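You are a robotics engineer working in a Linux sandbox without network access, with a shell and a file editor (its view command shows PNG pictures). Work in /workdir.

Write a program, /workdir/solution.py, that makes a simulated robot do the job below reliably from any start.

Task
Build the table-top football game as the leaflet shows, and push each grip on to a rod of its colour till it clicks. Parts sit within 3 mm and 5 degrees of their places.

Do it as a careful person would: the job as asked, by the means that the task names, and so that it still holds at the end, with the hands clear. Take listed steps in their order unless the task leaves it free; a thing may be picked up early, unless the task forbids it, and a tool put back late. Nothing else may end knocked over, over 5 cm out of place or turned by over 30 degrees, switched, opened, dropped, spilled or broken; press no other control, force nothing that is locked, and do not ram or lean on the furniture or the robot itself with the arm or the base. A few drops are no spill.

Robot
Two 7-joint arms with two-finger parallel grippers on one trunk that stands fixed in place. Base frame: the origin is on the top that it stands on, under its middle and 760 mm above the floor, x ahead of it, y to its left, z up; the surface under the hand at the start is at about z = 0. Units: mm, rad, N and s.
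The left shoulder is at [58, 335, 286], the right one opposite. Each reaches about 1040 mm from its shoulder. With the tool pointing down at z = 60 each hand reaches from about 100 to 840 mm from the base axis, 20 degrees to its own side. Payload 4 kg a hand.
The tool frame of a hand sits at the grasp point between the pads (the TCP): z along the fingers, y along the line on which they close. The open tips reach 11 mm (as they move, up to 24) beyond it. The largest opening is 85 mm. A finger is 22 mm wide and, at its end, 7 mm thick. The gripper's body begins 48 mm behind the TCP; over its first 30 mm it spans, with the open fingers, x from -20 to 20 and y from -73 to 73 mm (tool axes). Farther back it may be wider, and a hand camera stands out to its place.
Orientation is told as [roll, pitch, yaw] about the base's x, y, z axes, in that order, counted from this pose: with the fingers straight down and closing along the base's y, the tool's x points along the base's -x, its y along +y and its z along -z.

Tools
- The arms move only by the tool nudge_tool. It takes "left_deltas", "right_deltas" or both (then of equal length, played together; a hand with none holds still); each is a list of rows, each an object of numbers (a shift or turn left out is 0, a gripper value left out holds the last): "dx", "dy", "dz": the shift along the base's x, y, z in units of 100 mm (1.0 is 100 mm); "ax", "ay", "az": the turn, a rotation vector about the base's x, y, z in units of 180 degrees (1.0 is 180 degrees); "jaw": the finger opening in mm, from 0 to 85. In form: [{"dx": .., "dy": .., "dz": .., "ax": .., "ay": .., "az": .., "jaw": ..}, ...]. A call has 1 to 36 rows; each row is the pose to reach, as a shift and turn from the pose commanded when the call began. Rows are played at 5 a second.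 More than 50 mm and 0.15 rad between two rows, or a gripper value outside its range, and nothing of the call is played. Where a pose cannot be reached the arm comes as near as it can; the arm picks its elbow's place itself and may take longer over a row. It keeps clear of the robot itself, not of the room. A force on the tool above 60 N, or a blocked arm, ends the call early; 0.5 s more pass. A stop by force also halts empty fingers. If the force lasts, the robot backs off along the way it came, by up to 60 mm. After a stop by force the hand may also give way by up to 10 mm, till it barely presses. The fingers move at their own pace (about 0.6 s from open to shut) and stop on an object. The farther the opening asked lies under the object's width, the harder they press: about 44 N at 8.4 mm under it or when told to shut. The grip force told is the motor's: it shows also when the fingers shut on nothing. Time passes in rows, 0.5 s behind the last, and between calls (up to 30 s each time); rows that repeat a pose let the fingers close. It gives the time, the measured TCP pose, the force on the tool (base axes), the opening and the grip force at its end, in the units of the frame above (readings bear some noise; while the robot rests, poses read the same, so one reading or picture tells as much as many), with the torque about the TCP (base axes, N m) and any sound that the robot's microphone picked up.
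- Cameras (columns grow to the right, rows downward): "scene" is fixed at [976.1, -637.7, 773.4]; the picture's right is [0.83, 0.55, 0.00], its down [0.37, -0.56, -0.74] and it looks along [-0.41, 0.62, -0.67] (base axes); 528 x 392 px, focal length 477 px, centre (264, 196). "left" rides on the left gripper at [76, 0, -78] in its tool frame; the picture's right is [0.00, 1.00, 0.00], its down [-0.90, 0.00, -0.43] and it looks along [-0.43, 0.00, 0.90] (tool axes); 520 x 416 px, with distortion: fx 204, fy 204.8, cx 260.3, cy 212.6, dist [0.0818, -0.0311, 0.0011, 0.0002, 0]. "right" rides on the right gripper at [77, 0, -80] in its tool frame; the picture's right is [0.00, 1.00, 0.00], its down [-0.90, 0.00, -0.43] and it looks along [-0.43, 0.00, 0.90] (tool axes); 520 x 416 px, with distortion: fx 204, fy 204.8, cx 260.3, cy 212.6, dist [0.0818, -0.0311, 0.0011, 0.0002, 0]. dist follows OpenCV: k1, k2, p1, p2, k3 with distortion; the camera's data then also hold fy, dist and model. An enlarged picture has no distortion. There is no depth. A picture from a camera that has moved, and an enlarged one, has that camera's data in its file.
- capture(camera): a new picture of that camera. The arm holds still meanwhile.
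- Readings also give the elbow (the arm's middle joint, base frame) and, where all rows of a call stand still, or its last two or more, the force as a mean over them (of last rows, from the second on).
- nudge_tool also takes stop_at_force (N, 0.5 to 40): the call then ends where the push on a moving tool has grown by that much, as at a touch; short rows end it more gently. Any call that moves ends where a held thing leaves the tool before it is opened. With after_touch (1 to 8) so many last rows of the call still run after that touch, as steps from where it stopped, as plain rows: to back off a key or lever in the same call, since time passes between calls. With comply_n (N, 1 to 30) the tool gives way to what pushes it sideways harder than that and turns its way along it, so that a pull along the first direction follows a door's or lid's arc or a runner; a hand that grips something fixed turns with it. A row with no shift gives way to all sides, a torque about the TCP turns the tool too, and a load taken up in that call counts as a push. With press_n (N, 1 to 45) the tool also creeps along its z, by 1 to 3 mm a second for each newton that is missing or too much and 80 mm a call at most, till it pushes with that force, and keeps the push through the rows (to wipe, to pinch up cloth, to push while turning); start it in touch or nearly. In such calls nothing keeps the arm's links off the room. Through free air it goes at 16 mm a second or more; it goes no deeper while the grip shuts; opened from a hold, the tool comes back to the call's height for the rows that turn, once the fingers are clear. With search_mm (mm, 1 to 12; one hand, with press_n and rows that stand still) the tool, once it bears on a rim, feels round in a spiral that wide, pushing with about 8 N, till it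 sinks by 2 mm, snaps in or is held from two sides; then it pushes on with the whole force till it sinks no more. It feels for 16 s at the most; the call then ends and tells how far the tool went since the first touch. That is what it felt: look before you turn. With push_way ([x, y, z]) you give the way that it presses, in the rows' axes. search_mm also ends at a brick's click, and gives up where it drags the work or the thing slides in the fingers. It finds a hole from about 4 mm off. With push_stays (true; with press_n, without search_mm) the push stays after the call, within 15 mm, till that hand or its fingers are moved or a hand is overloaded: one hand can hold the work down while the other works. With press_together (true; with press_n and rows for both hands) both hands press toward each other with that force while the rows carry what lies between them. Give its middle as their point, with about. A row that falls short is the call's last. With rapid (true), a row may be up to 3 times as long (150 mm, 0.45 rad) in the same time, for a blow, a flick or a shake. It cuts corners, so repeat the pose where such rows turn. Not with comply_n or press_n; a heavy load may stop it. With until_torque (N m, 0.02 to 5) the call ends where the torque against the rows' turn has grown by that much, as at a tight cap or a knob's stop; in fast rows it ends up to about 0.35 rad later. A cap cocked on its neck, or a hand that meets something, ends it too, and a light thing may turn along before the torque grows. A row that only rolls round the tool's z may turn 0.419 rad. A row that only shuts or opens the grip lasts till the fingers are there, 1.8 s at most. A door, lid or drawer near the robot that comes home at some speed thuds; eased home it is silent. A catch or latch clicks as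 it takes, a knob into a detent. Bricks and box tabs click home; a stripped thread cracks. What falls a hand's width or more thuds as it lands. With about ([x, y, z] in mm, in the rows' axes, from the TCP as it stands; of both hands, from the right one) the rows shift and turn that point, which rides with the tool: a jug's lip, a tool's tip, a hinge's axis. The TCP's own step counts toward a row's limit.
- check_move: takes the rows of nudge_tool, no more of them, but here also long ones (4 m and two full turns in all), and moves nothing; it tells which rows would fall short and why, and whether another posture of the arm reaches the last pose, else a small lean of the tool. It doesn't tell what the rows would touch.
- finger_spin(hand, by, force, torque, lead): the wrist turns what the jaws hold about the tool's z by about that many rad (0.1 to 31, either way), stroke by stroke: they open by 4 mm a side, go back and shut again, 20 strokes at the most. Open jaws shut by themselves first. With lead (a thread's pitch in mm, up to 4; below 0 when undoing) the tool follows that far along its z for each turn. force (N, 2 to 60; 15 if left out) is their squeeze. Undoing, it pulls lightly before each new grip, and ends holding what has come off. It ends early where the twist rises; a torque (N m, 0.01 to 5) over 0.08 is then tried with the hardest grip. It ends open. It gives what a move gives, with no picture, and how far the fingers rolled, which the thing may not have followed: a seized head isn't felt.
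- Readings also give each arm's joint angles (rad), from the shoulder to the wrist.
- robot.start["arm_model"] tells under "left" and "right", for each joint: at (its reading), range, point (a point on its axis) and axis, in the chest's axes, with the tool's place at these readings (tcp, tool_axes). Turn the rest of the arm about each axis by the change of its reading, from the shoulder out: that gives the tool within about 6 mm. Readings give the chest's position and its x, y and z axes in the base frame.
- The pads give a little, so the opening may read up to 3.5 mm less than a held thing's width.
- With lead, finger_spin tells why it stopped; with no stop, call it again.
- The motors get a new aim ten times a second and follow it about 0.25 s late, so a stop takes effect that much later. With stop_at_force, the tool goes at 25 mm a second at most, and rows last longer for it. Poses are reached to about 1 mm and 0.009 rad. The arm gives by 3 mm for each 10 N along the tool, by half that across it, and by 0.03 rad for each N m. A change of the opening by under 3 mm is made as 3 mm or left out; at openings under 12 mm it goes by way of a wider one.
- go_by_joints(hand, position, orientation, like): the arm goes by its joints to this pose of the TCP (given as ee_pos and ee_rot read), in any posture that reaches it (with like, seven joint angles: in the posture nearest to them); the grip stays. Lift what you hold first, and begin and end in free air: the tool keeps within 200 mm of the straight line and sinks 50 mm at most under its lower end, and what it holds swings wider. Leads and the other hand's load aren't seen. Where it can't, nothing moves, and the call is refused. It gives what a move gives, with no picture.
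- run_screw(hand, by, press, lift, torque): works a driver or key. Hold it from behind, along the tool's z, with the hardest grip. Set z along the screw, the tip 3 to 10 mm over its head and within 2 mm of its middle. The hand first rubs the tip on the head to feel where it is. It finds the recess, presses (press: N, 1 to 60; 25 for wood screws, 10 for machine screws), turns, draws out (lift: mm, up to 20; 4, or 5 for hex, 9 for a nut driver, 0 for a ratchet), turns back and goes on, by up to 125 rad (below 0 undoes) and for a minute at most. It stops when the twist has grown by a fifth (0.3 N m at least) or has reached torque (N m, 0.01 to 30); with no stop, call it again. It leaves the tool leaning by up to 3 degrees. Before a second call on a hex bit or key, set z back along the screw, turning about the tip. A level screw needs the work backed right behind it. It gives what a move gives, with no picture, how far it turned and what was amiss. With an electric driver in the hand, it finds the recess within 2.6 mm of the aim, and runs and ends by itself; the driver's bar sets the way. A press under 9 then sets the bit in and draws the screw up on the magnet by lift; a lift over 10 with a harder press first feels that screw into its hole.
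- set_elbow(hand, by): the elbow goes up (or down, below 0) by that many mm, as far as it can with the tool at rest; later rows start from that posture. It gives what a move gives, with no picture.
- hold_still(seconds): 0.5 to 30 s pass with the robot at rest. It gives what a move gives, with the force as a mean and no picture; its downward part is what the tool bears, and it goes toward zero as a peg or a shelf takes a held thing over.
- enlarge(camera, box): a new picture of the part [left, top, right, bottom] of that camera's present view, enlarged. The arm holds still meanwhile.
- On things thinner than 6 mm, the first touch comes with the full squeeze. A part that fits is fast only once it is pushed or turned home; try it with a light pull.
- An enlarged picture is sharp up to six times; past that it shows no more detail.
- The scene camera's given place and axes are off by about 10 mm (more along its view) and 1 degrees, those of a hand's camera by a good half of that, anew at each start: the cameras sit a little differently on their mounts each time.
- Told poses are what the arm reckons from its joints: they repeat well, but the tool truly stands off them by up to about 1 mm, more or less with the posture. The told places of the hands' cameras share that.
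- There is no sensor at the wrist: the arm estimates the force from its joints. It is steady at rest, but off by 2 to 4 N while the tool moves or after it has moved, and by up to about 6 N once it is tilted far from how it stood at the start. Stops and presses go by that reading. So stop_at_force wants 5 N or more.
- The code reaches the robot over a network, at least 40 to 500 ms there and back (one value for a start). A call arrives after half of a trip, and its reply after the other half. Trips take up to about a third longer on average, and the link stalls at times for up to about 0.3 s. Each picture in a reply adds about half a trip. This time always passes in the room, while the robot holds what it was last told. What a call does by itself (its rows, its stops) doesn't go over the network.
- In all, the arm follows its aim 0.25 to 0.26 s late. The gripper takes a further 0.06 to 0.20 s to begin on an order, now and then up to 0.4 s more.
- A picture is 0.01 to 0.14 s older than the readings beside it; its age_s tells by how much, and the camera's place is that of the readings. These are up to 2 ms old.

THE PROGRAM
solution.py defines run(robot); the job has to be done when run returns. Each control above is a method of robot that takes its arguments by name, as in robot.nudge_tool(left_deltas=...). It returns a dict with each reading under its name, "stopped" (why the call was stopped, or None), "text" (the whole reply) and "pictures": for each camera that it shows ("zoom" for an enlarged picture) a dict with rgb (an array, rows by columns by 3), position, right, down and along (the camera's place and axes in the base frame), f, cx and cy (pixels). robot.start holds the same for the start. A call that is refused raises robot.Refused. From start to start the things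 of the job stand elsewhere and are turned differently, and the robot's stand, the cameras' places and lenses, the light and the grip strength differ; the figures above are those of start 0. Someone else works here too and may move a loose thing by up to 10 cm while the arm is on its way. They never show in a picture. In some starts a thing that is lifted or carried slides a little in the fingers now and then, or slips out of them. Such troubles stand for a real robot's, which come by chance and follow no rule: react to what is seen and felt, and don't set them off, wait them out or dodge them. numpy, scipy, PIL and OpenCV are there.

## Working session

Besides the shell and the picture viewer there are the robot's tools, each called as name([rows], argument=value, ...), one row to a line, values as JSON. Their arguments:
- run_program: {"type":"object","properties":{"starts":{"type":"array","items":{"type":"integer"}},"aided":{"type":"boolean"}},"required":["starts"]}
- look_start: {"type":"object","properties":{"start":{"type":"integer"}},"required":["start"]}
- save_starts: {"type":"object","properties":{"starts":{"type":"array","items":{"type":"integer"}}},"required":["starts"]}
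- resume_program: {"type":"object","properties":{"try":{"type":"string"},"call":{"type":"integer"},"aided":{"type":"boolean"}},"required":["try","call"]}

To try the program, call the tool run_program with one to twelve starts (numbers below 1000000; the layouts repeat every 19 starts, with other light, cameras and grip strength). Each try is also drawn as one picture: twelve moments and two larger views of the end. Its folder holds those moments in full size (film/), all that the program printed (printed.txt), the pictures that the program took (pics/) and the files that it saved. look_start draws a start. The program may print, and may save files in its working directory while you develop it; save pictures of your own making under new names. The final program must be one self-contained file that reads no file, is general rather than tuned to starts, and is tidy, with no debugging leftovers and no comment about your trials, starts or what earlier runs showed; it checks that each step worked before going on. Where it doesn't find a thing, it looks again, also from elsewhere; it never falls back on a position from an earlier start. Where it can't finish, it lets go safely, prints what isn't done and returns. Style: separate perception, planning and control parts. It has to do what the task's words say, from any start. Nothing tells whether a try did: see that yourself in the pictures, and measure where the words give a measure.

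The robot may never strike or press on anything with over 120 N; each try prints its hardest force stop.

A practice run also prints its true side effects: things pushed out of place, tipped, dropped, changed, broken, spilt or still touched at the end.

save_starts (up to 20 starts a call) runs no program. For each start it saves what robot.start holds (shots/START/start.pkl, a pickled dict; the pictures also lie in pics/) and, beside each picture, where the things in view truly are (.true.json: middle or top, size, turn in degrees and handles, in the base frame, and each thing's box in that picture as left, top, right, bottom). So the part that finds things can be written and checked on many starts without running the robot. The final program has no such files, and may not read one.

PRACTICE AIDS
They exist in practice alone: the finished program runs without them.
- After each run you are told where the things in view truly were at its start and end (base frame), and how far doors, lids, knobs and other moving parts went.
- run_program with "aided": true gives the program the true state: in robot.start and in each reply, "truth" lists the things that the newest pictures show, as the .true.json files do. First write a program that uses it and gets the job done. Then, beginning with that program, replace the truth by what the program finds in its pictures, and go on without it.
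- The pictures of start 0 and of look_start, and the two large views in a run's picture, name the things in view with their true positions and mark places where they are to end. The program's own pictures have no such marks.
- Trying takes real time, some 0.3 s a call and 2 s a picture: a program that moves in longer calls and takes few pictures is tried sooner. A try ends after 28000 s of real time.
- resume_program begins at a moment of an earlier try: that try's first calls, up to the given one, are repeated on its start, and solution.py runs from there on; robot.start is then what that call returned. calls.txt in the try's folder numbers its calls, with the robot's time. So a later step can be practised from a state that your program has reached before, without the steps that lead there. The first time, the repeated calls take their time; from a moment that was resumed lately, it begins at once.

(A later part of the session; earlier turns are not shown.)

```bash
cd /workdir && cat src/k_builder.py
```

```text
# ======================================================================================
# The job
# ======================================================================================

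class Builder:
    """Goes through the leaflet's steps, checks each, and tries again where one goes wrong."""

    TRIES = 5

    def __init__(self, robot):
        link, self.table = Link(robot), Table()
        self.planner = Planner(robot.start, self.table)
        self.chooser, self.crew = Chooser(self.planner), Crew(link, self.planner)
        self.lookout = Lookout(self.crew)
        self.in_doubt = True  # whether the table has to be surveyed before the next step

    def steps(self):
        """The steps of the job: what each is called, and what does it."""
        steps = [("making room round the case", self.make_room)]
        steps += [(f"fitting the {seat.kind.name}", functools.partial(self.fit_part, seat)) for seat in SEATS]
        steps += [(f"pushing a grip on to the {kind.name}", functools.partial(self.fit_grip, kind)) for kind in RODS]
        return steps

    def build(self):
        """Does the job, and gives the names of the steps that are not done."""
        for hand in self.crew.hands.values():
            hand.follow([moved(hand.tool, (0, 0, max(0, 370 - hand.tool[2, 3])))])
        steps = self.steps()
        while steps and self.insist(*steps[0]):
            steps.pop(0)
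        with contextlib.suppress(Trouble):
            self.free_hands()
            for hand in self.crew.hands.values():
                self.crew.park(hand)
        return [name for name, _ in steps]

    def insist(self, name, step):
        """Tries a step till it has worked; tells whether it did."""
        for _ in range(self.TRIES):
            try:
                if self.in_doubt:
                    self.free_hands()
                    self.lookout.survey()
                    self.in_doubt = False
                step()
                return True
            except Trouble as trouble:
                print(f"While {name}: {trouble}.")
                self.in_doubt = True
        return False

    # ---- Taking and leaving ------------------------------------------------------------

    def take(self, choose):
        """Picks up the thing of the carry that a function chooses; gives the hand and the carry."""
        for _ in range(4):
            carry = choose()
            hand, thing, grasp = self.crew.alone(carry.side), carry.thing, carry.grasp
            self.crew.travel(hand, self.planner.station(hand.side, thing.pose @ grasp.tool @ STAND_OFF))
            if self.lookout.check_loose(hand, thing):
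                self.grasp(hand, thing, grasp, 4 if thing.kind is GOAL else 10)
                hand.load = Load(thing, inverse(grasp.tool), grasp.width, thing.pose)
                hand.follow([moved(hand.tool, (0, 0, hover_height(thing.kind)))], hand.SLOW)
                return hand, carry
        raise Trouble(f"the {thing.kind.name} keeps changing its place")

    def grasp(self, hand, thing, grasp, squeeze):
        """Brings the fingers round a thing and shuts them on it."""
        if hand.feel_to(thing.pose @ grasp.tool, jaw=grasp.opening):
            hand.set_fingers(grasp.width - squeeze)
            if abs(hand.read("width") - grasp.width + 0.3) < 1.3:
                return
        self.let_go(hand, grasp.opening)
        raise Trouble(f"the fingers did not get hold of the {thing.kind.name}")

    def let_go(self, hand, opening):
        """Opens the fingers, and backs off."""
        hand.set_fingers(opening)
        hand.load = None
        hand.follow([hand.tool @ STAND_OFF], (20, 5))
        hand.set_fingers(FULLY_OPEN)

    def hover(self, hand, goal):
        """Brings a hand's load above a pose."""
        above = moved(goal, (0, 0, hover_height(hand.load.thing.kind)))
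        self.crew.travel(hand, self.planner.station(hand.side, above @ inverse(hand.load.held)))

    def lower(self, hand, goal, depth):
        """Sets a hand's load down, feeling its way for the last stretch; tells whether it got there."""
        aim = goal @ inverse(hand.load.held)
        hand.follow([moved(aim, (0, 0, depth + 8))], hand.SLOW)
        hand.feel_to(moved(aim, (0, 0, -0.7)), step=4)
        if hand.sensed()[2, 3] < aim[2, 3] + 2:
            hand.load.thing.pose = goal
            return True
        hand.follow([moved(hand.tool, (0, 0, hover_height(hand.load.thing.kind) - hand.tool[2, 3] + aim[2, 3]))], hand.SLOW)
        return False

    def put_down(self, hand, place):
        """Leaves a hand's load at a free place."""
        self.hover(hand, place)
        self.lookout.check_load(hand)
        if not self.lower(hand, place, 10):
            raise Trouble(f"there is something under the {hand.load.thing.kind.name}")
        self.let_go(hand, hand.load.width + RELEASE)

    def free_hands(self):
        """Puts whatever the hands hold back where it lay."""
        for hand in self.crew.hands.values():
            if hand.load and hand.read("width") < hand.load.width - 3:
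                hand.load = None
            if hand.load:
                self.put_down(hand, hand.load.origin)
            elif hand.opening() < FULLY_OPEN - 5:
                self.let_go(hand, hand.opening() + RELEASE)

    def shift_thing(self, choose):
        hand, carry = self.take(choose)
        self.put_down(hand, carry.goal)

    def take_for(self, kind, goal, rod=None):
        """Picks up a part in such a way that it can be fitted, by way of another place if need be."""
        def direct():
            return self.chooser.fitting(self.table.loose(kind), goal, rod)

        def relay():
            carry = self.chooser.relay(self.table.loose(kind), lambda thing: self.chooser.fitting([thing], goal, rod))
            if carry is None:
                raise Trouble(f"no hand can bring the {kind.name} to its place")
            return carry

        for _ in range(3):
            hand, carry = self.take(lambda: direct() or relay())
            if apart(carry.goal, goal)[0] < 1:
                return hand, carry
            self.put_down(hand, carry.goal)
        raise Trouble(f"no hand can bring the {kind.name} to its place")

    # ---- The steps ---------------------------------------------------------------------

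    def make_room(self):
        """Moves the parts that would be out of reach under the rods' ends."""
        for thing in [thing for kind in STRIPS + GRIPS for thing in self.table.loose(kind)]:
            if not self.chooser.stays_in_reach(thing) and self.chooser.relay([thing], self.chooser.stays_in_reach):
                self.shift_thing(lambda: self.chooser.relay([thing], self.chooser.stays_in_reach))

    def fit_part(self, seat):
        """Sets a part into the case."""
        case = self.table.case
        hand, carry = self.take_for(seat.kind, case.pose @ seat.pose)
        local = inverse(case.pose) @ carry.goal
        self.hover(hand, carry.goal)
        for _ in range(3):
            self.lookout.check_load(hand)
            self.lookout.check_case(hand)
            if self.lower(hand, case.pose @ local, seat.depth):
                self.let_go(hand, carry.grasp.width + RELEASE)
                self.lookout.check_fitted(hand, carry.thing)
                carry.thing.base = case
                return
        raise Trouble(f"the {seat.kind.name} does not go down into its place")

    def fit_grip(self, kind):
        """Pushes a grip on to a rod while the other hand holds the rod's short end."""
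        rod = self.table.fitted(kind)[0]
        pusher, carry = self.take_for(RED_GRIP if kind.colour == "red" else BLUE_GRIP, rod.pose @ GRIP_ON_ROD, rod)
        holder, grip, local = self.crew.hands[opposite(pusher.side)], carry.thing, inverse(rod.pose) @ carry.goal

        def aim(back):
            return rod.pose @ shift(back) @ local @ inverse(pusher.load.held)

        self.hover(pusher, rod.pose @ shift(32) @ local)
        pusher.follow([aim(32)], pusher.SLOW)
        self.crew.travel(holder, self.planner.station(holder.side, rod.pose @ carry.brace.tool @ STAND_OFF))
        self.lookout.check_rod(holder, rod)
        self.grasp(holder, rod, carry.brace, 6)
        try:
            self.lookout.check_rod(pusher, rod)
            self.lookout.check_load(pusher)
            pusher.follow([aim(23)], pusher.SLOW)
            clicked = self.crew.press_home(pusher, holder, -rod.pose[:3, 0], 46)
        finally:
            self.let_go(holder, carry.brace.opening)
        if not clicked:
            pusher.feel_to(aim(32), force=20)
            raise Trouble("the grip did not click")
        pusher.load, grip.pose, grip.base = None, rod.pose @ local, rod
        slide, _ = self.lookout.check_rod(pusher, rod)
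        pusher.feel_to(moved(pusher.tool, -slide * rod.pose[:3, 0]))
        self.table.move(rod, rod.pose @ shift(-slide))
        self.let_go(pusher, carry.grasp.width + RELEASE)
        self.lookout.check_rod(pusher, rod)


def run(robot):
    left_undone = Builder(robot).build()
    print("Not done: " + "; ".join(left_undone) + "." if left_undone else "The game is built.")
```

```bash
cd /workdir && cat src/c_hand.py src/d_view.py src/e_fit.py
```

```text
# ======================================================================================
# The hand: its shape in the tool's axes
# ======================================================================================

SIDES = ("left", "right")
TOOL_DOWN = turn(Y, 180)  # the pose from which the robot counts roll, pitch and yaw
CAMERA_MOUNT = shift(77.0, 0, -79.65) @ turn(Y, -25.5) @ turn(Z, 90)  # as the robot reckons it
FINGER_HALF, FULLY_OPEN = 11.0, 85


def tip_reach(opening):
    """How far the fingertips reach beyond the TCP; they swing back as they open."""
    return np.sqrt(57.15 ** 2 - (opening / 2 - 4.6) ** 2) - 32.85


def finger_boxes(opening):
    """The pad, its carrier and the knuckles of both fingers."""
    tip, boxes = tip_reach(opening), []
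    for side in (-1, 1):
        for half, thick, front, back in ((FINGER_HALF, 7.2, 0, 38), (8, 14.2, 6, 38), (19.5, 31, 38, tip + 48)):
            boxes.append(Box.spanning((-half, half), (side * opening / 2, side * (opening / 2 + thick)), (tip - back, tip - front)))
    return boxes


def hand_solids(opening):
    """What the hand's own camera sees of it."""
    return [box.corners() for box in finger_boxes(opening) + [Box.spanning((-17, 17), (-70, 70), (-70, -48))]]


def hand_bulk(opening):
    """Spheres (x, y, z, radius) that cover the hand's palm, body and cameras."""
    palm = [(0, share * min(43 + opening / 6, 52), -68, 21) for share in (-1, -0.5, 0, 0.5, 1)]
    body = [(0, 0, z, 41) for z in (-105, -135, -165)] + [(-42, 0, -100, 25)]
    return np.array(palm + body + [(82, 0, -98, 26)] + [(58, y, -152, 26) for y in (-28, 0, 28)], float)


@functools.lru_cache(maxsize=None)
def hand_spheres(opening):
    """Spheres that cover the hand, as centres and radii; the fingers' edges are points."""
    points = np.vstack([box.edge_points(spacing) for box, spacing in zip(finger_boxes(opening), (5, 6, 12) * 2)])
    spheres = np.vstack([np.c_[points, np.zeros(len(points))], hand_bulk(opening)])
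    return spheres[:, :3], spheres[:, 3]


# ======================================================================================
# Perception
# ======================================================================================

WORKSPACE = (-100, 1100), (-900, 900)  # the part of the table that the hands can get to


class View:
    """One picture without distortion, and the camera that took it."""

    def __init__(self, picture, correction=np.eye(4)):
        axes = np.column_stack([picture["right"], picture["down"], picture["along"]])
        self.told = pose(Rotation.from_matrix(axes).as_matrix(), picture["position"])
        self.camera = self.told @ correction
        self.focal, self.centre = picture["f"], np.array([picture["cx"], picture["cy"]]) - 0.5
        self.image = balanced(cv2.GaussianBlur(picture["rgb"].astype(np.float32), (0, 0), 0.7))
        self.hidden = np.zeros(self.image.shape[:2], bool)
        self._masks = {}

    def project(self, points):
        """Pixels of points, and how many pixels a millimetre spans there."""
        local = apply(inverse(self.camera), points)
        scale = self.focal / np.maximum(local[..., 2], 1.0)
        return local[..., :2] * scale[..., None] + self.centre, scale

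    def on_level(self, pixels, z):
        """The points at height z that pixels show."""
        rays = np.c_[(np.atleast_2d(pixels) - self.centre) / self.focal, np.ones(len(np.atleast_2d(pixels)))]
        rays = rays @ self.camera[:3, :3].T
        return self.camera[:3, 3] + rays * ((z - self.camera[2, 3]) / np.minimum(rays[:, 2:], -0.05))

    def cover(self, solids, margin):
        """Which pixels convex solids (arrays of points) cover, with a margin in mm."""
        mask = np.zeros(self.hidden.shape, np.uint8)
        for points in solids:
            pixels, scale = self.project(points)
            if np.median(scale) < self.focal / 10:
                hull = cv2.convexHull(np.clip(pixels, -2e4, 2e4).round().astype(np.int32))
                cv2.fillConvexPoly(mask, hull, 1)
                cv2.polylines(mask, [hull], True, 1, int(min(2 * margin * np.median(scale), 200)) + 1)
        return mask > 0

    def blocked(self, points, boxes, margin=1.5):
        """Which points lie behind one of the boxes."""
        behind = np.zeros(len(points), bool)
        for box in boxes:
            eye = apply(inverse(box.frame), self.camera[:3, 3])
            rays = apply(inverse(box.frame), points) - eye + 1e-9
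            crossings = (np.multiply.outer([-1, 1], box.half + margin) - eye)[:, None] / rays
            enters, leaves = crossings.min(0).max(1), crossings.max(0).min(1)
            behind |= (0 < enters) & (enters < leaves) & (enters < 1 - 3 * margin / np.linalg.norm(rays, axis=1))
        return behind

    def mask(self, colour):
        """Which pixels have a colour."""
        if colour not in self._masks:
            self._masks[colour] = colour_mask(self.image, colour)
        return self._masks[colour]

    def read(self, layer, pixels, outside=0.0):
        """The values of a layer of this picture at pixels."""
        grid = np.asarray(pixels, np.float32).reshape(len(pixels), -1, 2)
        values = cv2.remap(layer.astype(np.float32, copy=False), grid, None, cv2.INTER_LINEAR, borderValue=[outside] * 4)
        return values.reshape(np.shape(pixels)[:-1] + layer.shape[2:])


def tints(image):
    """How much redder than green, how much greener than blue, and how light each pixel is."""
    red, green, blue = np.log(image + 8).transpose(2, 0, 1)
    return red - green, green - blue, image.mean(2)


def balanced(image):
    """The picture in standard light, going by the wood of the table and the case."""
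    warm, yellow, light = tints(image)
    wood = (np.abs(yellow - 0.45) < 0.25) & (np.abs(warm - 0.25) < 0.17) & (warm < yellow - 0.05) & (light > 60)
    if wood.mean() < 0.02:
        return image
    return image * (np.array([180, 142, 93]) / np.median(image[wood & (light >= np.median(light[wood]))], axis=0)).astype(np.float32)


def colour_mask(image, colour):
    warm, yellow, light = tints(image)
    rules = {
        "red": lambda: (warm - yellow > 0.36) & (warm > 0.42),
        "blue": lambda: (yellow < -0.12) & (warm + yellow < -0.3),
        "green": lambda: (warm < -0.15) & (yellow > 0.12),
        "white": lambda: (warm + yellow < 0.42) & (np.abs(warm) < 0.22) & (yellow > -0.2) & (light > 85),
        "paper": lambda: rules["white"]() & (light > 135),
        "brown": lambda: (np.abs(warm - yellow - 0.25 * np.log(light / 138 + 0.01) - 0.35) < 0.35) & (warm > 0.2) & (light < 115),
        "black": lambda: (np.abs(warm + yellow) < 0.35) & (np.abs(warm) < 0.2) & (light < 85),
        "steel": lambda: (np.abs(warm + yellow) < 0.5) & (np.abs(warm) < 0.25) & (light > 45),
        "hole": lambda: light < 0.8 * ndimage.median_filter(light[::4, ::4], 25).repeat(4, 0).repeat(4, 1)[:len(light), :light.shape[1]],
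    }
    return rules[colour]()


# ---- Fitting a known shape to a picture ------------------------------------------------

Fit = namedtuple("Fit", "pose information support seen")
Leeway = namedtuple("Leeway", "frame spread")  # how far a pose may be off, in the axes of a frame


def on_table(where):
    return Leeway(pose(position=where[:3, 3]), (60, 60, 0.8, 0.003, 0.003, 1))


def anywhere(where):
    return Leeway(pose(position=where[:3, 3]), (60, 60, 30, 0.3, 0.3, 1))


def near(where):
    return Leeway(pose(position=where[:3, 3]), (3, 3, 0.8, 0.003, 0.003, 0.015))


def in_notches(where, roll):
    return Leeway(where, (8, 0.4, 0.25, roll, 0.001, 0.003))


def in_fingers(tool, opening, slide):
    return Leeway(tool @ shift(z=tip_reach(opening) - 6), (slide, 0.8, slide, 0.015, slide / 50, 0.015))


def outline_samples(view, kind, where):
    """Points on the outlines of a thing's solids: the points, their outward normals, and colours."""
    hulls = []
    for solid in kind.solids:
        points = apply(where, solid.points)
        pixels = view.project(points)[0].astype(np.float32)
        order = cv2.convexHull(pixels, returnPoints=False)[:, 0]
        hulls.append((solid.colour, points[order], pixels[order]))
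    samples = []
    for colour, points, pixels in hulls:
        ends, steps = np.roll(points, -1, 0), np.roll(pixels, -1, 0) - pixels
        lengths = np.linalg.norm(ends - points, axis=1) * np.minimum(view.project(points)[1], view.project(ends)[1])
        lengths = np.minimum(lengths, np.linalg.norm(steps, axis=1))
        marks = np.r_[0, np.cumsum(lengths)]
        along = np.arange(0.5, marks[-1], max(2.0 if colour == "hole" else 4.0, marks[-1] / 600))
        edge = np.searchsorted(marks, along) - 1
        spots = points[edge] + (ends - points)[edge] * ((along - marks[edge]) / lengths[edge])[:, None]
        normals = unit(steps[edge] @ [[0, -1], [1, 0]])
        beyond = view.project(spots)[0] + 1.5 * normals
        free = np.ones(len(spots), bool)
        for other_colour, _, other in hulls:
            if other is not pixels and "hole" not in (colour, other_colour):
                free &= ~within(other, beyond)
        samples.append((spots[free], normals[free], colour))
    return samples


def within(hull, pixels):
    normals = (np.roll(hull, -1, 0) - hull) @ [[0, -1], [1, 0]]
    return (pixels @ normals.T < (hull * normals).sum(1)).all(1)


def line_samples(view, kind, where):
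    """Points on the white lines that a thing shows, and the lines' normals in the picture."""
    lines = apply(where, kind.lines)
    counts = (np.linalg.norm(lines[:, 1] - lines[:, 0], axis=1) / 2.5).astype(int).clip(1)
    index = np.repeat(np.arange(len(lines)), counts)
    shares = np.concatenate([(np.arange(n) + 0.5) / n for n in counts])[:, None]
    points, ends = lines[index, 0] * (1 - shares) + lines[index, 1] * shares, view.project(lines)[0][index]
    shown = ~view.blocked(points, Thing(kind, where).boxes())
    return points[shown], unit((ends[shown, 1] - ends[shown, 0]) @ [[0, -1], [1, 0]])


def measure_offsets(view, points, normals, colour, reach):
    """How far along each normal (pixels) the picture shows the edge or line; NaN where it shows none."""
    pixels, scale = view.project(points)
    limits = np.maximum(reach * scale, 2.5)[:, None]
    width = max(0.7 * np.median(scale), 0.8)
    steps = np.arange(-1, 1.001, 1 / np.ceil(2 * min(limits.max(), 90) + 8 * width + 8))
    steps *= (len(steps) - 1) / 4
    grid = pixels[:, None] + steps[:, None] * normals[:, None]
    if colour == "line":
        profile = view.read(view.image.min(2), grid)
        strength = -ndimage.gaussian_filter1d(profile, 2 * width, order=2) * (2 * width) ** 2
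        merit = strength * (strength > 0.09 * profile) * (strength > 5)
    else:
        strength = np.linalg.norm(ndimage.gaussian_filter1d(np.sqrt(view.read(view.image, grid)), 1.6, axis=1, order=1), axis=2)
        coloured = view.read(view.mask(colour), grid)
        inside = (np.roll(coloured, 4, 1) > 0.5) | (np.roll(coloured, max(int(3 * width), 4), 1) > 0.5)
        glare = 0.1 * (reach < 1) * (strength > 0.12)  # close to the outline, a clear edge will do without the colour
        merit = strength * (strength > 0.05) * np.maximum(inside, glare) * (1 - 0.8 * np.roll(coloured, -5, 1))
    peak = (strength >= np.roll(strength, 1, 1)) & (strength > np.roll(strength, -1, 1)) & (np.abs(steps) <= limits)
    merit = merit * peak * (1 - 0.6 * (steps / limits) ** 2)
    best, rows = merit.argmax(1).clip(1, len(steps) - 2), np.arange(len(points))
    before, here, after = (strength[rows, best + k] for k in (-1, 0, 1))
    offsets = steps[best] + 0.25 * (before - after) / np.minimum(before - 2 * here + after, -1e-9)
    return np.where(merit[rows, best] > 0, offsets, np.nan)


def fit(view, kind, start, leeway, cover=(), reaches=(5, 3, 1.5, 0.8, 0.6)):
    """The pose at which a thing's outlines and lines match the picture best.

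    The boxes in cover hide what lies behind them. Of the result, support is the share of the outline
    that the picture bears out, and seen the share that is in view."""
    hidden = view.hidden.astype(np.float32)
    hidden[[0, 1, 2, -3, -2, -1]] = hidden[:, [0, 1, 2, -3, -2, -1]] = 1
    prior = np.diag(1 / np.square(leeway.spread))
    anchor, change = inverse(leeway.frame) @ start, np.zeros(6)
    where, information, support, seen = start, prior, 0.0, 0.0
    for reach in reaches:
        groups = outline_samples(view, kind, where)
        if len(kind.lines) and (not groups or reach < 2 < view.project(where[:3, 3])[1]):
            groups.append((*line_samples(view, kind, where), "line"))
        total, found = sum(len(group[0]) for group in groups), []
        for points, normals, colour in groups:
            shown = (view.read(hidden, view.project(points)[0], 1.0) < 0.1) & ~view.blocked(points, cover) if len(points) else []
            if np.any(shown):
                points, normals = points[shown], normals[shown]
                found.append((points, normals, measure_offsets(view, points, normals, colour, reach), np.full(len(points), colour)))
        if not found:
            break
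        points, normals, offsets, colours = (np.concatenate(column) for column in zip(*found))
        seen, valid = len(points) / total, np.isfinite(offsets)
        if valid.sum() < 8:
            return Fit(where, prior, 0.0, seen)
        local, normals, on_line = apply(inverse(where), points[valid]), normals[valid], colours[valid] == "line"
        aims = view.project(points[valid])[0] + offsets[valid, None] * normals
        # Neighbouring points err alike, so that many of them count for a few only.
        shares = np.where(on_line, 80 / max(on_line.sum(), 80), 16 / max((~on_line).sum(), 32))
        errors = np.select([on_line, colours[valid] == "steel"], [0.06, 0.3], 0.15)
        for tolerance in reach * np.array([1.0, 0.6, 0.4, 0.3]):
            points = apply(where, local)
            pixels, scale = view.project(points)
            misses = ((aims - pixels) * normals).sum(1)
            slopes = np.c_[normals, -(normals * (pixels - view.centre)).sum(1) / view.focal] * scale[:, None]
            slopes = slopes @ view.camera[:3, :3].T @ leeway.frame[:3, :3]
            slopes = np.c_[slopes, np.cross(apply(inverse(leeway.frame), points) - change[:3], slopes)]
            weights = shares / (0.3 ** 2 + (errors * scale) ** 2) / (1 + (misses / np.maximum(np.maximum(tolerance, 2 * errors) * scale, 0.5)) ** 2) ** 2
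            information = slopes.T @ (slopes * weights[:, None]) + prior
            step = np.linalg.solve(information, slopes.T @ (weights * misses) - prior @ change)
            change = np.r_[change[:3] + step[:3], (Rotation.from_rotvec(step[3:]) * Rotation.from_rotvec(change[3:])).as_rotvec()]
            where = leeway.frame @ from_vector(change) @ anchor
        support = np.sum(np.abs(misses) < np.maximum(np.maximum(0.4, 2 * errors) * scale, 1.0)) / len(valid)
    return Fit(where, information, support, seen)


def hole_agrees(view, where):
    """Whether the end of a grip that faces the camera shows a hole just where the pose says so."""
    eye = apply(inverse(where), view.camera[:3, 3])
    if abs(eye[0]) - GRIP_HALF < 0.15 * np.linalg.norm(eye):
        return True
    spots = corners(np.sign(eye[0]) * GRIP_HALF + np.arange(-1.5, 1.6, 0.25), (-5.3, 0, 5.3), (-0.5, 0.5))
    left, middle, right = view.read(view.image.mean(2), view.project(apply(where, spots))[0]).reshape(-1, 3, 2).mean(2).T
    return (np.min(middle / np.minimum(left, right)) < 0.73) == (eye[0] < 0)


def solve_mount(views, fits):
    """How the camera truly sits on its mount, from views of the case that the hand took turned in several ways."""
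    arm_error = np.diag(np.square([0.25, 0.25, 0.25, 0.001, 0.001, 0.001]))
    whiten = [np.linalg.cholesky(np.linalg.inv(np.linalg.inv(found.information) + arm_error)).T for found in fits]
    seen = [inverse(view.camera) @ found.pose for view, found in zip(views, fits)]

    def case_of(unknown):
        return shift(*unknown[6:9]) @ turn(Z, unknown[9])

    def misses(unknown):
        case, rows = case_of(unknown), [unknown[:3] / 15, unknown[3:6] / 0.02, unknown[8:9] / 0.4]
        for view, local, weight in zip(views, seen, whiten):
            where = view.told @ from_vector(unknown[:6]) @ local
            rows.append(weight @ np.r_[where[:3, 3] - case[:3, 3], Rotation.from_matrix(where[:3, :3] @ case[:3, :3].T).as_rotvec()])
        return np.concatenate(rows)

    last = fits[-1].pose
    result = least_squares(misses, np.r_[np.zeros(6), last[:2, 3], 0, heading(last[:3, 0])], x_scale="jac")
    return from_vector(result.x[:6]), case_of(result.x), np.abs(result.fun).max()
```

```bash
cd /workdir && cat src/e_gfind.py src/f_arm.py src/g_grasps.py
```

```text
# ---- Finding things --------------------------------------------------------------------

def level_grid(xs, ys, z, cell):
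    """Points of a level rectangle, as the pixels of a map."""
    x, y = np.meshgrid(np.arange(xs[0], xs[1] + 0.1, cell), np.arange(ys[0], ys[1] + 0.1, cell))
    return np.dstack([x, y, np.full(x.shape, float(z))])


def spot_case(view):
    """Roughly where the case is, from its pitch's colours and lines; None if it is not in view."""
    table, green = level_grid(*WORKSPACE, FLOOR_Z, 6.0), view.mask("green")
    density = cv2.GaussianBlur(view.read(green, view.project(table)[0]), (0, 0), 10)
    middle = table[np.unravel_index(density.argmax(), density.shape)]
    span = 2 * int(5 * view.project(middle)[1]) + 5
    light = view.image.min(2)
    ridges = (light > 1.15 * cv2.blur(light, (span, span))) & (cv2.blur(green.astype(np.float32), (span, span)) > 0.35)
    layers = np.dstack([green, view.mask("red"), view.mask("blue"), ridges]).astype(np.float32)
    x, y, _ = level_grid((-140, 140), (-74, 74), 0, 2.0).transpose(2, 0, 1)
    area = (np.abs(x) > 107) & (np.abs(y) < 34)
    lines = (np.abs(x) < 2.5) | (np.abs(np.hypot(x, y) - 23.3) < 2.5)
    pattern = np.dstack([1.0 - 2 * area, 3 * area * (x < 0), 3 * area * (x > 0), 12 * (lines - lines.mean())]).astype(np.float32)
    window = level_grid((-240, 240), (-134, 134), FLOOR_Z, 2.0)

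    def match(angle):
        frame = shift(*middle[:2]) @ turn(Z, angle)
        ground = view.read(layers, view.project(apply(frame, window))[0])
        _, score, _, (column, row) = cv2.minMaxLoc(cv2.matchTemplate(ground, pattern, cv2.TM_CCORR))
        return score / area.size, angle, frame @ shift(2 * column - 100, 2 * row - 60)

    rough = max(map(match, np.arange(0, 360, 6.0)))[1]
    score, _, where = max(map(match, rough + np.arange(-4, 4.1, 1.0)))
    return where if score > 0.3 else None


class Plan:
    """Views laid flat, as maps of the table at any height."""

    CELL = 2.0

    def __init__(self, views, known=()):
        self.views, self.origin = views, np.array(WORKSPACE)[:, 0]
        self.size = tuple(int(span / self.CELL) for span in np.ptp(WORKSPACE, axis=1))
        self.cover = boxes_of(known)
        solids = [solid for thing in known for solid in outer_solids(thing)]
        self.shown = [~(view.hidden | view.cover(solids, 2)) for view in views]

    def map(self, colour, levels, unseen=0.0):
        """How surely an upright body that spans the levels has that colour, for each cell."""
        total, weight = np.float32(1e-3 * unseen), np.float32(1e-3)
        for view, shown in zip(self.views, self.shown):
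            layers = np.dstack([view.mask(colour) & shown, shown]).astype(np.float32)
            flat = np.min([self._flatten(view, layers, z) for z in levels], 0)
            total, weight = total + flat[..., 0], weight + flat[..., 1]
        return total / weight

    def _flatten(self, view, layers, z):
        cells = np.float32([(0, 0), (50, 0), (0, 50), (50, 50)]) + np.float32((view.on_level(view.centre, z)[0, :2] - self.origin) / self.CELL)
        pixels = view.project(np.c_[cells * self.CELL + self.origin, np.full(4, z)])[0]
        return cv2.warpPerspective(layers, cv2.getPerspectiveTransform(np.float32(pixels), cells), self.size)

    def at(self, ground, points):
        """The values of a map at points."""
        cells = np.clip(((points[..., :2] - self.origin) / self.CELL).round().astype(int), 0, np.array(self.size) - 1)
        return ground[cells[..., 1], cells[..., 0]]

    def blobs(self, ground):
        """The middle, the extent and the area of each patch of a map."""
        _, _, stats, middles = cv2.connectedComponentsWithStats((ground > 0.5).astype(np.uint8))
        return [(middle, box[:4], box[4] * self.CELL ** 2) for middle, box in zip(middles[1:] * self.CELL + self.origin, stats[1:])]

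    def footprints(self, ground, length, width, least=0.45):
        """The poses on the table of rectangles of that size that stand out in a map, best first."""
        inner = [int(side / self.CELL / 2 - 0.4) * 2 + 1 for side in (length, width)]
        outer = [inner[0] + 12, inner[1] + 8]
        share, found = np.prod(inner) / np.prod(outer), []
        solid = cv2.morphologyEx(ground, cv2.MORPH_OPEN, np.ones((inner[1] // 2 + 1,) * 2, np.uint8))
        for _, (left, top, wide, high), area in self.blobs(solid):
            if area < 0.3 * length * width or np.hypot(wide, high) < 0.45 * inner[0]:
                continue
            middle, span = (float(left + wide / 2), float(top + high / 2)), int(np.hypot(wide, high) + outer[0] / 2)
            for angle in np.arange(0, 180, np.clip(300 / length, 1.5, 6)):
                warp = cv2.getRotationMatrix2D(middle, angle, 1.0) + [[0, 0, span / 2 - middle[0]], [0, 0, span / 2 - middle[1]]]
                turned = cv2.warpAffine(ground, warp, (span, span))
                inside, both = (cv2.blur(turned, tuple(size), borderType=cv2.BORDER_CONSTANT) for size in (inner, outer))
                score = inside - (both - share * inside) / (1 - share)
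                if score.max() > least:
                    peaks = (score > least) & (score == cv2.dilate(score, np.ones(inner[::-1], np.uint8)))
                    for row, column in np.argwhere(peaks)[:12]:
                        spot = (cv2.invertAffineTransform(warp) @ [column, row, 1]) * self.CELL + self.origin
                        found.append((score[row, column], shift(*spot) @ turn(Z, angle)))
        best = []
        for _, where in sorted(found, key=lambda entry: -entry[0]):
            if all(np.any(np.abs(apply(inverse(other), where[:3, 3])[:2]) > (0.8 * length, 0.9 * width)) for other in best):
                best.append(where)
        return best

    def best_fit(self, kind, guesses, reaches):
        """The best fit from some guesses of one thing's pose, in the view that shows it best."""
        def merit(pair):
            view, shown = pair
            points = kind.hull.placed(guesses[0]).edge_points(10)
            pixels, scale = view.project(points)
            steepness = unit(view.camera[:3, 3] - guesses[0][:3, 3])[2]
            return view.read(shown, pixels).mean() ** 3 * np.sqrt(scale.min()) * steepness ** 2

        view = max(zip(self.views, self.shown), key=merit)[0]
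        return max((fit(view, kind, guess, on_table(guess), self.cover, reaches) for guess in guesses), key=lambda found: found.support)


def outer_solids(thing):
    """Convex solids that take in a thing and all that it hides."""
    if thing.kind is CASE:
        return [Box.spanning((-x, x), (-y, y), (0, z)).placed(thing.pose).corners() for x, y, z in ((150, 85, WALL_Z), (176, 36, FLOOR_Z))]
    return [box.corners() for box in thing.boxes()]


def leaflet_poses(plan):
    """The pose of the leaflet, from its bright sheet, as a list that is empty if it is not seen."""
    lean = LEAFLET.boxes[0].frame[:3, :3]
    rows = [(height, np.linspace(-195, 195, 9), 1.0) for height in (15, 100, 200, 280)]
    rows += [(height, np.array([-228, 228]), -0.5) for height in (15, 100, 200, 280)]
    rows += [(height, np.linspace(-195, 195, 9), -1.0) for height in (-18, 323)]
    maps = {height: cv2.blur(plan.map("paper", [height * lean[2, 2]], unseen=0.4), (7, 7)) for height, _, _ in rows}

    def best(spots, angles):
        found = []
        for angle in angles:
            frame = turn(Z, angle)[:3, :3] @ lean
            scores = sum(weight * plan.at(maps[height], spots[:, None] + corners([0], ys, [height]) @ frame.T).mean(1) for height, ys, weight in rows)
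            found.append((scores.max(), angle, spots[scores.argmax()]))
        return max(found, key=lambda entry: entry[0])

    _, angle, spot = best(level_grid(*WORKSPACE, 0, 20.0).reshape(-1, 3), range(0, 360, 6))
    score, angle, spot = best(spot + level_grid((-30, 30), (-30, 30), 0, 3.0).reshape(-1, 3), angle + np.arange(-6, 7))
    if score < 1.8:
        return []
    rough = shift(*spot) @ turn(Z, angle)
    found = plan.best_fit(LEAFLET, [rough], (14, 7, 3, 2))
    return [found.pose if found.support > 0.5 and apart(found.pose, rough)[0] < 25 else rough]


def rod_guesses(plan, kind):
    """Poses of upright rods, from rows of men on a steel shaft."""
    men = [middle for middle, _, area in plan.blobs(plan.map(kind.colour, (kind.rest - 4, kind.rest + 13))) if 30 < area < 330]
    steel, guesses = plan.map("steel", [kind.rest], unseen=0.5), []
    for first, last in itertools.combinations(men, 2):
        middle = (first + last) / 2
        has_third = any(np.linalg.norm(man - middle) < 6 for man in men)
        if abs(np.linalg.norm(last - first) - np.ptp(kind.men)) < 6 and has_third == (len(kind.men) == 3):
            ways = [shift(*middle, kind.rest) @ turn(Z, heading(way)) for way in (last - first, first - last)]
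            shaft = corners(np.r_[-100:-68:4, 70:102:4], (-2, 0, 2), [0])
            if plan.at(steel, apply(ways[0], shaft)).reshape(-1, 3).max(1).mean() > 0.45:
                guesses.append(ways[:1])
    return guesses


def long_end(plan, where):
    """How surely the end of a rod's shaft that the pose takes for the long one is so: from -1 to 1."""
    steel = plan.map("steel", [where[2, 3]], unseen=0.5)
    tip = corners(np.arange(111, 121.0), (-2, 0, 2), [0])
    shares = [plan.at(steel, apply(where, tip * way)).reshape(-1, 3).max(1).mean() for way in (1, -1)]
    return shares[0] - shares[1]


def find(plan, kind):
    """The poses of all loose things of a kind that the plan's views show, the surest first."""
    if kind is LEAFLET:
        return leaflet_poses(plan)
    if kind in RODS:
        guesses = rod_guesses(plan, kind)
    else:
        if kind is GOAL:
            spots, ways = plan.footprints(plan.map("paper", [2 * kind.rest]), 55, 34), (90, -90)
        elif kind is HOLDER:
            spots, ways = plan.footprints(ndimage.grey_closing(plan.map(kind.colour, [3]), 11), 174, 174), (0, 90)
        else:
            spots = plan.footprints(plan.map(kind.colour, [kind.rest, 12]), *kind.size[:2], least=0.35 if kind in STRIPS else 0.5)
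            ways = (0,)
        guesses = [[spot @ shift(z=kind.rest) @ turn(Z, way) for way in ways] for spot in spots]
    poses, reaches = [], (16, 12, 6, 3, 1.5) if kind is HOLDER else (6, 3, 1.5, 0.8)
    for found in sorted((plan.best_fit(kind, ways, reaches) for ways in guesses), key=lambda found: -found.support):
        if found.support > 0.45 and found.seen > 0.4 and all(apart(found.pose, other)[0] > 12 for other in poses):
            poses.append(found.pose @ turn(Z, 180 * (kind in RODS and long_end(plan, found.pose) < 0)))
    return poses


def take_stock(views, known, wanted):
    """The things that views show besides the known ones: of each wanted kind, up to so many."""
    things = []
    for kind, count in wanted.items():
        if count:
            things += [Thing(kind, where) for where in find(Plan(views, known + things), kind)[:count]]
    return things


# ======================================================================================
# Planning
# ======================================================================================

class Arm:
    """The kinematics of one arm. All methods take many postures or poses at once."""

    MARGINS = np.array([0.2, 0.2, 0.2, 0.1, 0.25, 0.12, 0.2])  # kept to the joints' ends
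    LEAST_BEND = {3: 0.45, 5: 0.25}  # elbow and wrist are not stretched further than this
    LENGTH = 790.0  # from the shoulder to the wrist, at the most
    SWIVELS = (-0.3, 0.3, -0.9, 0.9)  # readings of the third joint, the best first

    def __init__(self, model, start):
        chest = pose(np.array(start["chest axes"]).T, start["chest position"])
        self.known = np.array(model["at"])
        self.low, self.high = np.array(model["range"]).T + [self.MARGINS, -self.MARGINS]
        for joint, bend in self.LEAST_BEND.items():
            self.low[joint] = bend
        self.points = apply(chest, model["point"])
        self.axes = unit(np.array(model["axis"]) @ chest[:3, :3].T)
        self.tool = chest @ pose(np.array(model["tool_axes"]).T, model["tcp"])
        self.wrist = apply(inverse(self.tool), self.points[5])
        self.shoulder = self.points[1]

    def forward(self, postures):
        """The joints' points and axes, and the tool's pose."""
        rotation, offset = np.tile(np.eye(3), (len(postures), 1, 1)), 0.0
        points, axes = [], []
        for point, axis, angles in zip(self.points, self.axes, (postures - self.known).T):
            points.append(rotation @ point + offset)
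            axes.append(rotation @ axis)
            rotation = rotation @ Rotation.from_rotvec(np.outer(angles, axis)).as_matrix()
            offset = points[-1] - rotation @ point
        frames = np.tile(np.eye(4), (len(postures), 1, 1))
        frames[:, :3, :3], frames[:, :3, 3] = rotation, offset
        return np.stack(points, 1), np.stack(axes, 1), frames @ self.tool

    def solve(self, tools, swivels):
        """Postures with the elbow up that reach the poses, and which of them are fit for use."""
        wrists = tools[:, :3, :3] @ self.wrist + tools[:, :3, 3]
        postures = np.tile([0, 0.6, 0, 1.4, 0, 0, 0.0], (len(tools), 1))
        postures[:, 2] = swivels
        points, axes, _ = self.forward(postures)
        postures[:, 0] = self._angle(points[:, 5] - self.shoulder, wrists - self.shoulder, axes[:, 0])
        for _ in range(10):
            points, axes, _ = self.forward(postures)
            miss = wrists - points[:, 5]
            rates = np.cross(axes, points[:, 5:6] - points)[:, [0, 1, 3]]
            normal = rates @ rates.transpose(0, 2, 1) + 50 * np.eye(3)
            step = np.linalg.solve(normal, rates @ miss[..., None])[..., 0]
            postures[:, [0, 1, 3]] += step / np.maximum(1, np.abs(step).max(1, keepdims=True) / 0.5)
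        last_axis = tools[:, :3, :3] @ (self.tool[:3, :3].T @ self.axes[6])
        axes = self.forward(postures)[1]
        hinge = unit(np.cross(axes[:, 6], last_axis))
        postures[:, 4] = self._angle(axes[:, 5], hinge, axes[:, 4])
        postures[:, 5] = self._angle(axes[:, 6], last_axis, hinge)
        postures[:, 6] = self._angle(self.forward(postures)[2][:, :3, 0], tools[:, :3, 0], last_axis)
        return postures, (np.linalg.norm(miss, axis=1) < 1) & (self.slack(postures) > 0)

    def slack(self, postures):
        """How far the nearest joint is from the end of its working range."""
        return np.minimum(postures - self.low, self.high - postures).min(-1)

    def spheres(self, postures):
        """Centres and radii of spheres that cover the links up to the gripper."""
        points = self.forward(postures)[0]
        links = [(1, 3, 9, 50), (3, 5, 8, 44), (5, 6, 5, 40)]
        centres = np.concatenate([np.linspace(points[:, a], points[:, b], count, axis=1) for a, b, count, _ in links], 1)
        return centres, np.concatenate([np.full(count, radius) for _, _, count, radius in links])

    @staticmethod
    def _angle(start, end, axis):
        """The turn about an axis that takes one direction to another."""
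        start, end = (v - axis * (v * axis).sum(1, keepdims=True) for v in (start, end))
        return np.arctan2((np.cross(start, end) * axis).sum(1), (start * end).sum(1))


# ---- Grasps and seats ------------------------------------------------------------------

Grasp = namedtuple("Grasp", "tool width opening cost")  # the tool's pose in the thing's axes
LEANS = (0, -12, 12, -24, 24, -35, 35, -45, -55)  # about the fingers' closing line; above 0 lowers the camera
ROLLS = (0, -12, 12, -24, 24, -36, 36, -48, 48)  # about a rod
SPARES = (14, 9, 6)  # how much wider than a thing the fingers come to it, the safest first


def pinches(spot, facing, lowest, width, cost=0.0, leans=LEANS):
    """Grasps from above about a spot, with the camera facing that way and no fingertip below lowest."""
    grasps = []
    for lean in leans:
        sine, cosine = np.sin(np.radians(lean)), np.cos(np.radians(lean))
        inset = (spot[2] - lowest - FINGER_HALF * abs(sine)) / cosine
        aside = np.sign(lean) * np.clip(6 - inset, 0, 6)  # a shallow hold is at the tip's lower corner
        tool = shift(*spot) @ turn(Z, facing + 180) @ turn(Y, -lean) @ TOOL_DOWN @ shift(-aside, 0, inset - tip_reach(width))
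        grasps.append(Grasp(tool, width, width + SPARES[0], cost))
    return grasps


def goal_grasps():
    """By the sides behind the ribs, or else from front to back across the roof."""
    grasps, ribs = [], Box.spanning((-17, 3.5), (-40, 40), (-21, 22))
    for facing in (0, 180):
        for lean in LEANS[:7]:
            sides = (pinches((x, 0, 11), facing, -4, 55, leans=[lean]) for x in np.arange(9, 24.0))
            grasps += next((side for side in sides if ribs.distance(apply(side[0].tool, hand_spheres(57)[0])).min() > 0), [])
        grasps += pinches((0, 0, 17), facing + 90, 3.5, 33.8, cost=0.8)
    return grasps


def strip_grasps(kind):
    """Across the width, best so near an end that the camera sees its hole."""
    places = ((60, 0), (20, 0.3), (100, 0.5), (-50, 0.8)) if kind is RAIL else ((0, 0), (35, 0.3), (-35, 0.5))
    return [grasp for end, facing in ((1, 0), (-1, 180)) for x, cost in places for grasp in pinches((end * x, 0, 0), facing, -4, 16, cost)]


def rod_grasps(kind):
    """By the chest of a man near the middle."""
    men = [x for x in kind.men if abs(x) < 30]
    return [grasp for x in men for facing in (0, 180) for grasp in pinches((x, 0, 4), facing, -9, 12, abs(x - 5) / 100)]


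def grip_grasps():
    """Across the grip, with the camera on the side of its hole."""
    return [grasp for x, cost in ((3, 0), (11, 0.3), (-4, 0.3)) for grasp in pinches((x, 0, 0), 180, -6, 16, cost)]


def shifting_grasps(kind):
    """Grasps that serve to set a thing down elsewhere."""
    if kind not in GRIPS:
        return GRASPS[kind]
    across = [pinches((x, 0, 0), facing, -6, 16, abs(x) / 50) for x in (0, -14, 14) for facing in (0, 180)]
    return sum(across + [pinches((0, 0, 0), facing, -6, 2 * GRIP_HALF, 0.3) for facing in (90, -90)], [])


def tail_grasps():
    """On the short end of a rod that lies in the case."""
    grasps = [grasp for x, facing in itertools.product((2, -2), (180, 0))
              for grasp in pinches((ROD_TAIL + x, 0, 0), facing, -12, 6, (2 - x) / 10 + 0.1 * (facing == 0))]
    return [grasp._replace(tool=turn(X, roll) @ grasp.tool) for grasp in grasps for roll in ROLLS]


GRASPS = {GOAL: goal_grasps(), **{kind: strip_grasps(kind) for kind in STRIPS},
          **{kind: rod_grasps(kind) for kind in RODS}, **{kind: grip_grasps() for kind in GRIPS}}
TAIL_GRASPS = tail_grasps()

Seat = namedtuple("Seat", "kind pose depth")  # in the case's axes; depth is how far the part goes down into it
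SEATS = (
    Seat(GOAL, turn(Z, 180) @ shift(152.95, 0, FLOOR_Z + 20.5), WALL_Z - FLOOR_Z),
    Seat(GOAL, shift(152.95, 0, FLOOR_Z + 20.5), WALL_Z - FLOOR_Z),
    Seat(RED_DEFENCE, shift(-90, 0, ROD_Z) @ turn(Z, -90), 8),
    Seat(RED_ATTACK, shift(30, 0, ROD_Z) @ turn(Z, -90), 8),
    Seat(BLUE_ATTACK, shift(-30, 0, ROD_Z) @ turn(Z, 90), 8),
    Seat(BLUE_DEFENCE, shift(90, 0, ROD_Z) @ turn(Z, 90), 8),
    Seat(RAIL, shift(0, -PIN_Y, WALL_Z + 6), PIN_Z - WALL_Z),
    Seat(RAIL, shift(0, PIN_Y, WALL_Z + 6), PIN_Z - WALL_Z),
    Seat(BLUE_BAR, shift(PIN_X, 0, WALL_Z + 18) @ turn(Z, 90), PIN_Z - WALL_Z - 12),
    Seat(RED_BAR, shift(-PIN_X, 0, WALL_Z + 18) @ turn(Z, 90), PIN_Z - WALL_Z - 12),
)
GRIP_ON_ROD = shift(ROD_TIP + GRIP_HALF - GRIP_DEPTH)


def seat_of(kind):
    return next(seat for seat in SEATS if seat.kind is kind)


def equal_poses(kind, where):
    """The poses in which a thing of this kind looks and fits the same."""
    if kind in STRIPS:
        return [where, where @ turn(Z, 180)]
    return [where @ turn(X, roll) for roll in ROLLS] if kind in GRIPS else [where]
```

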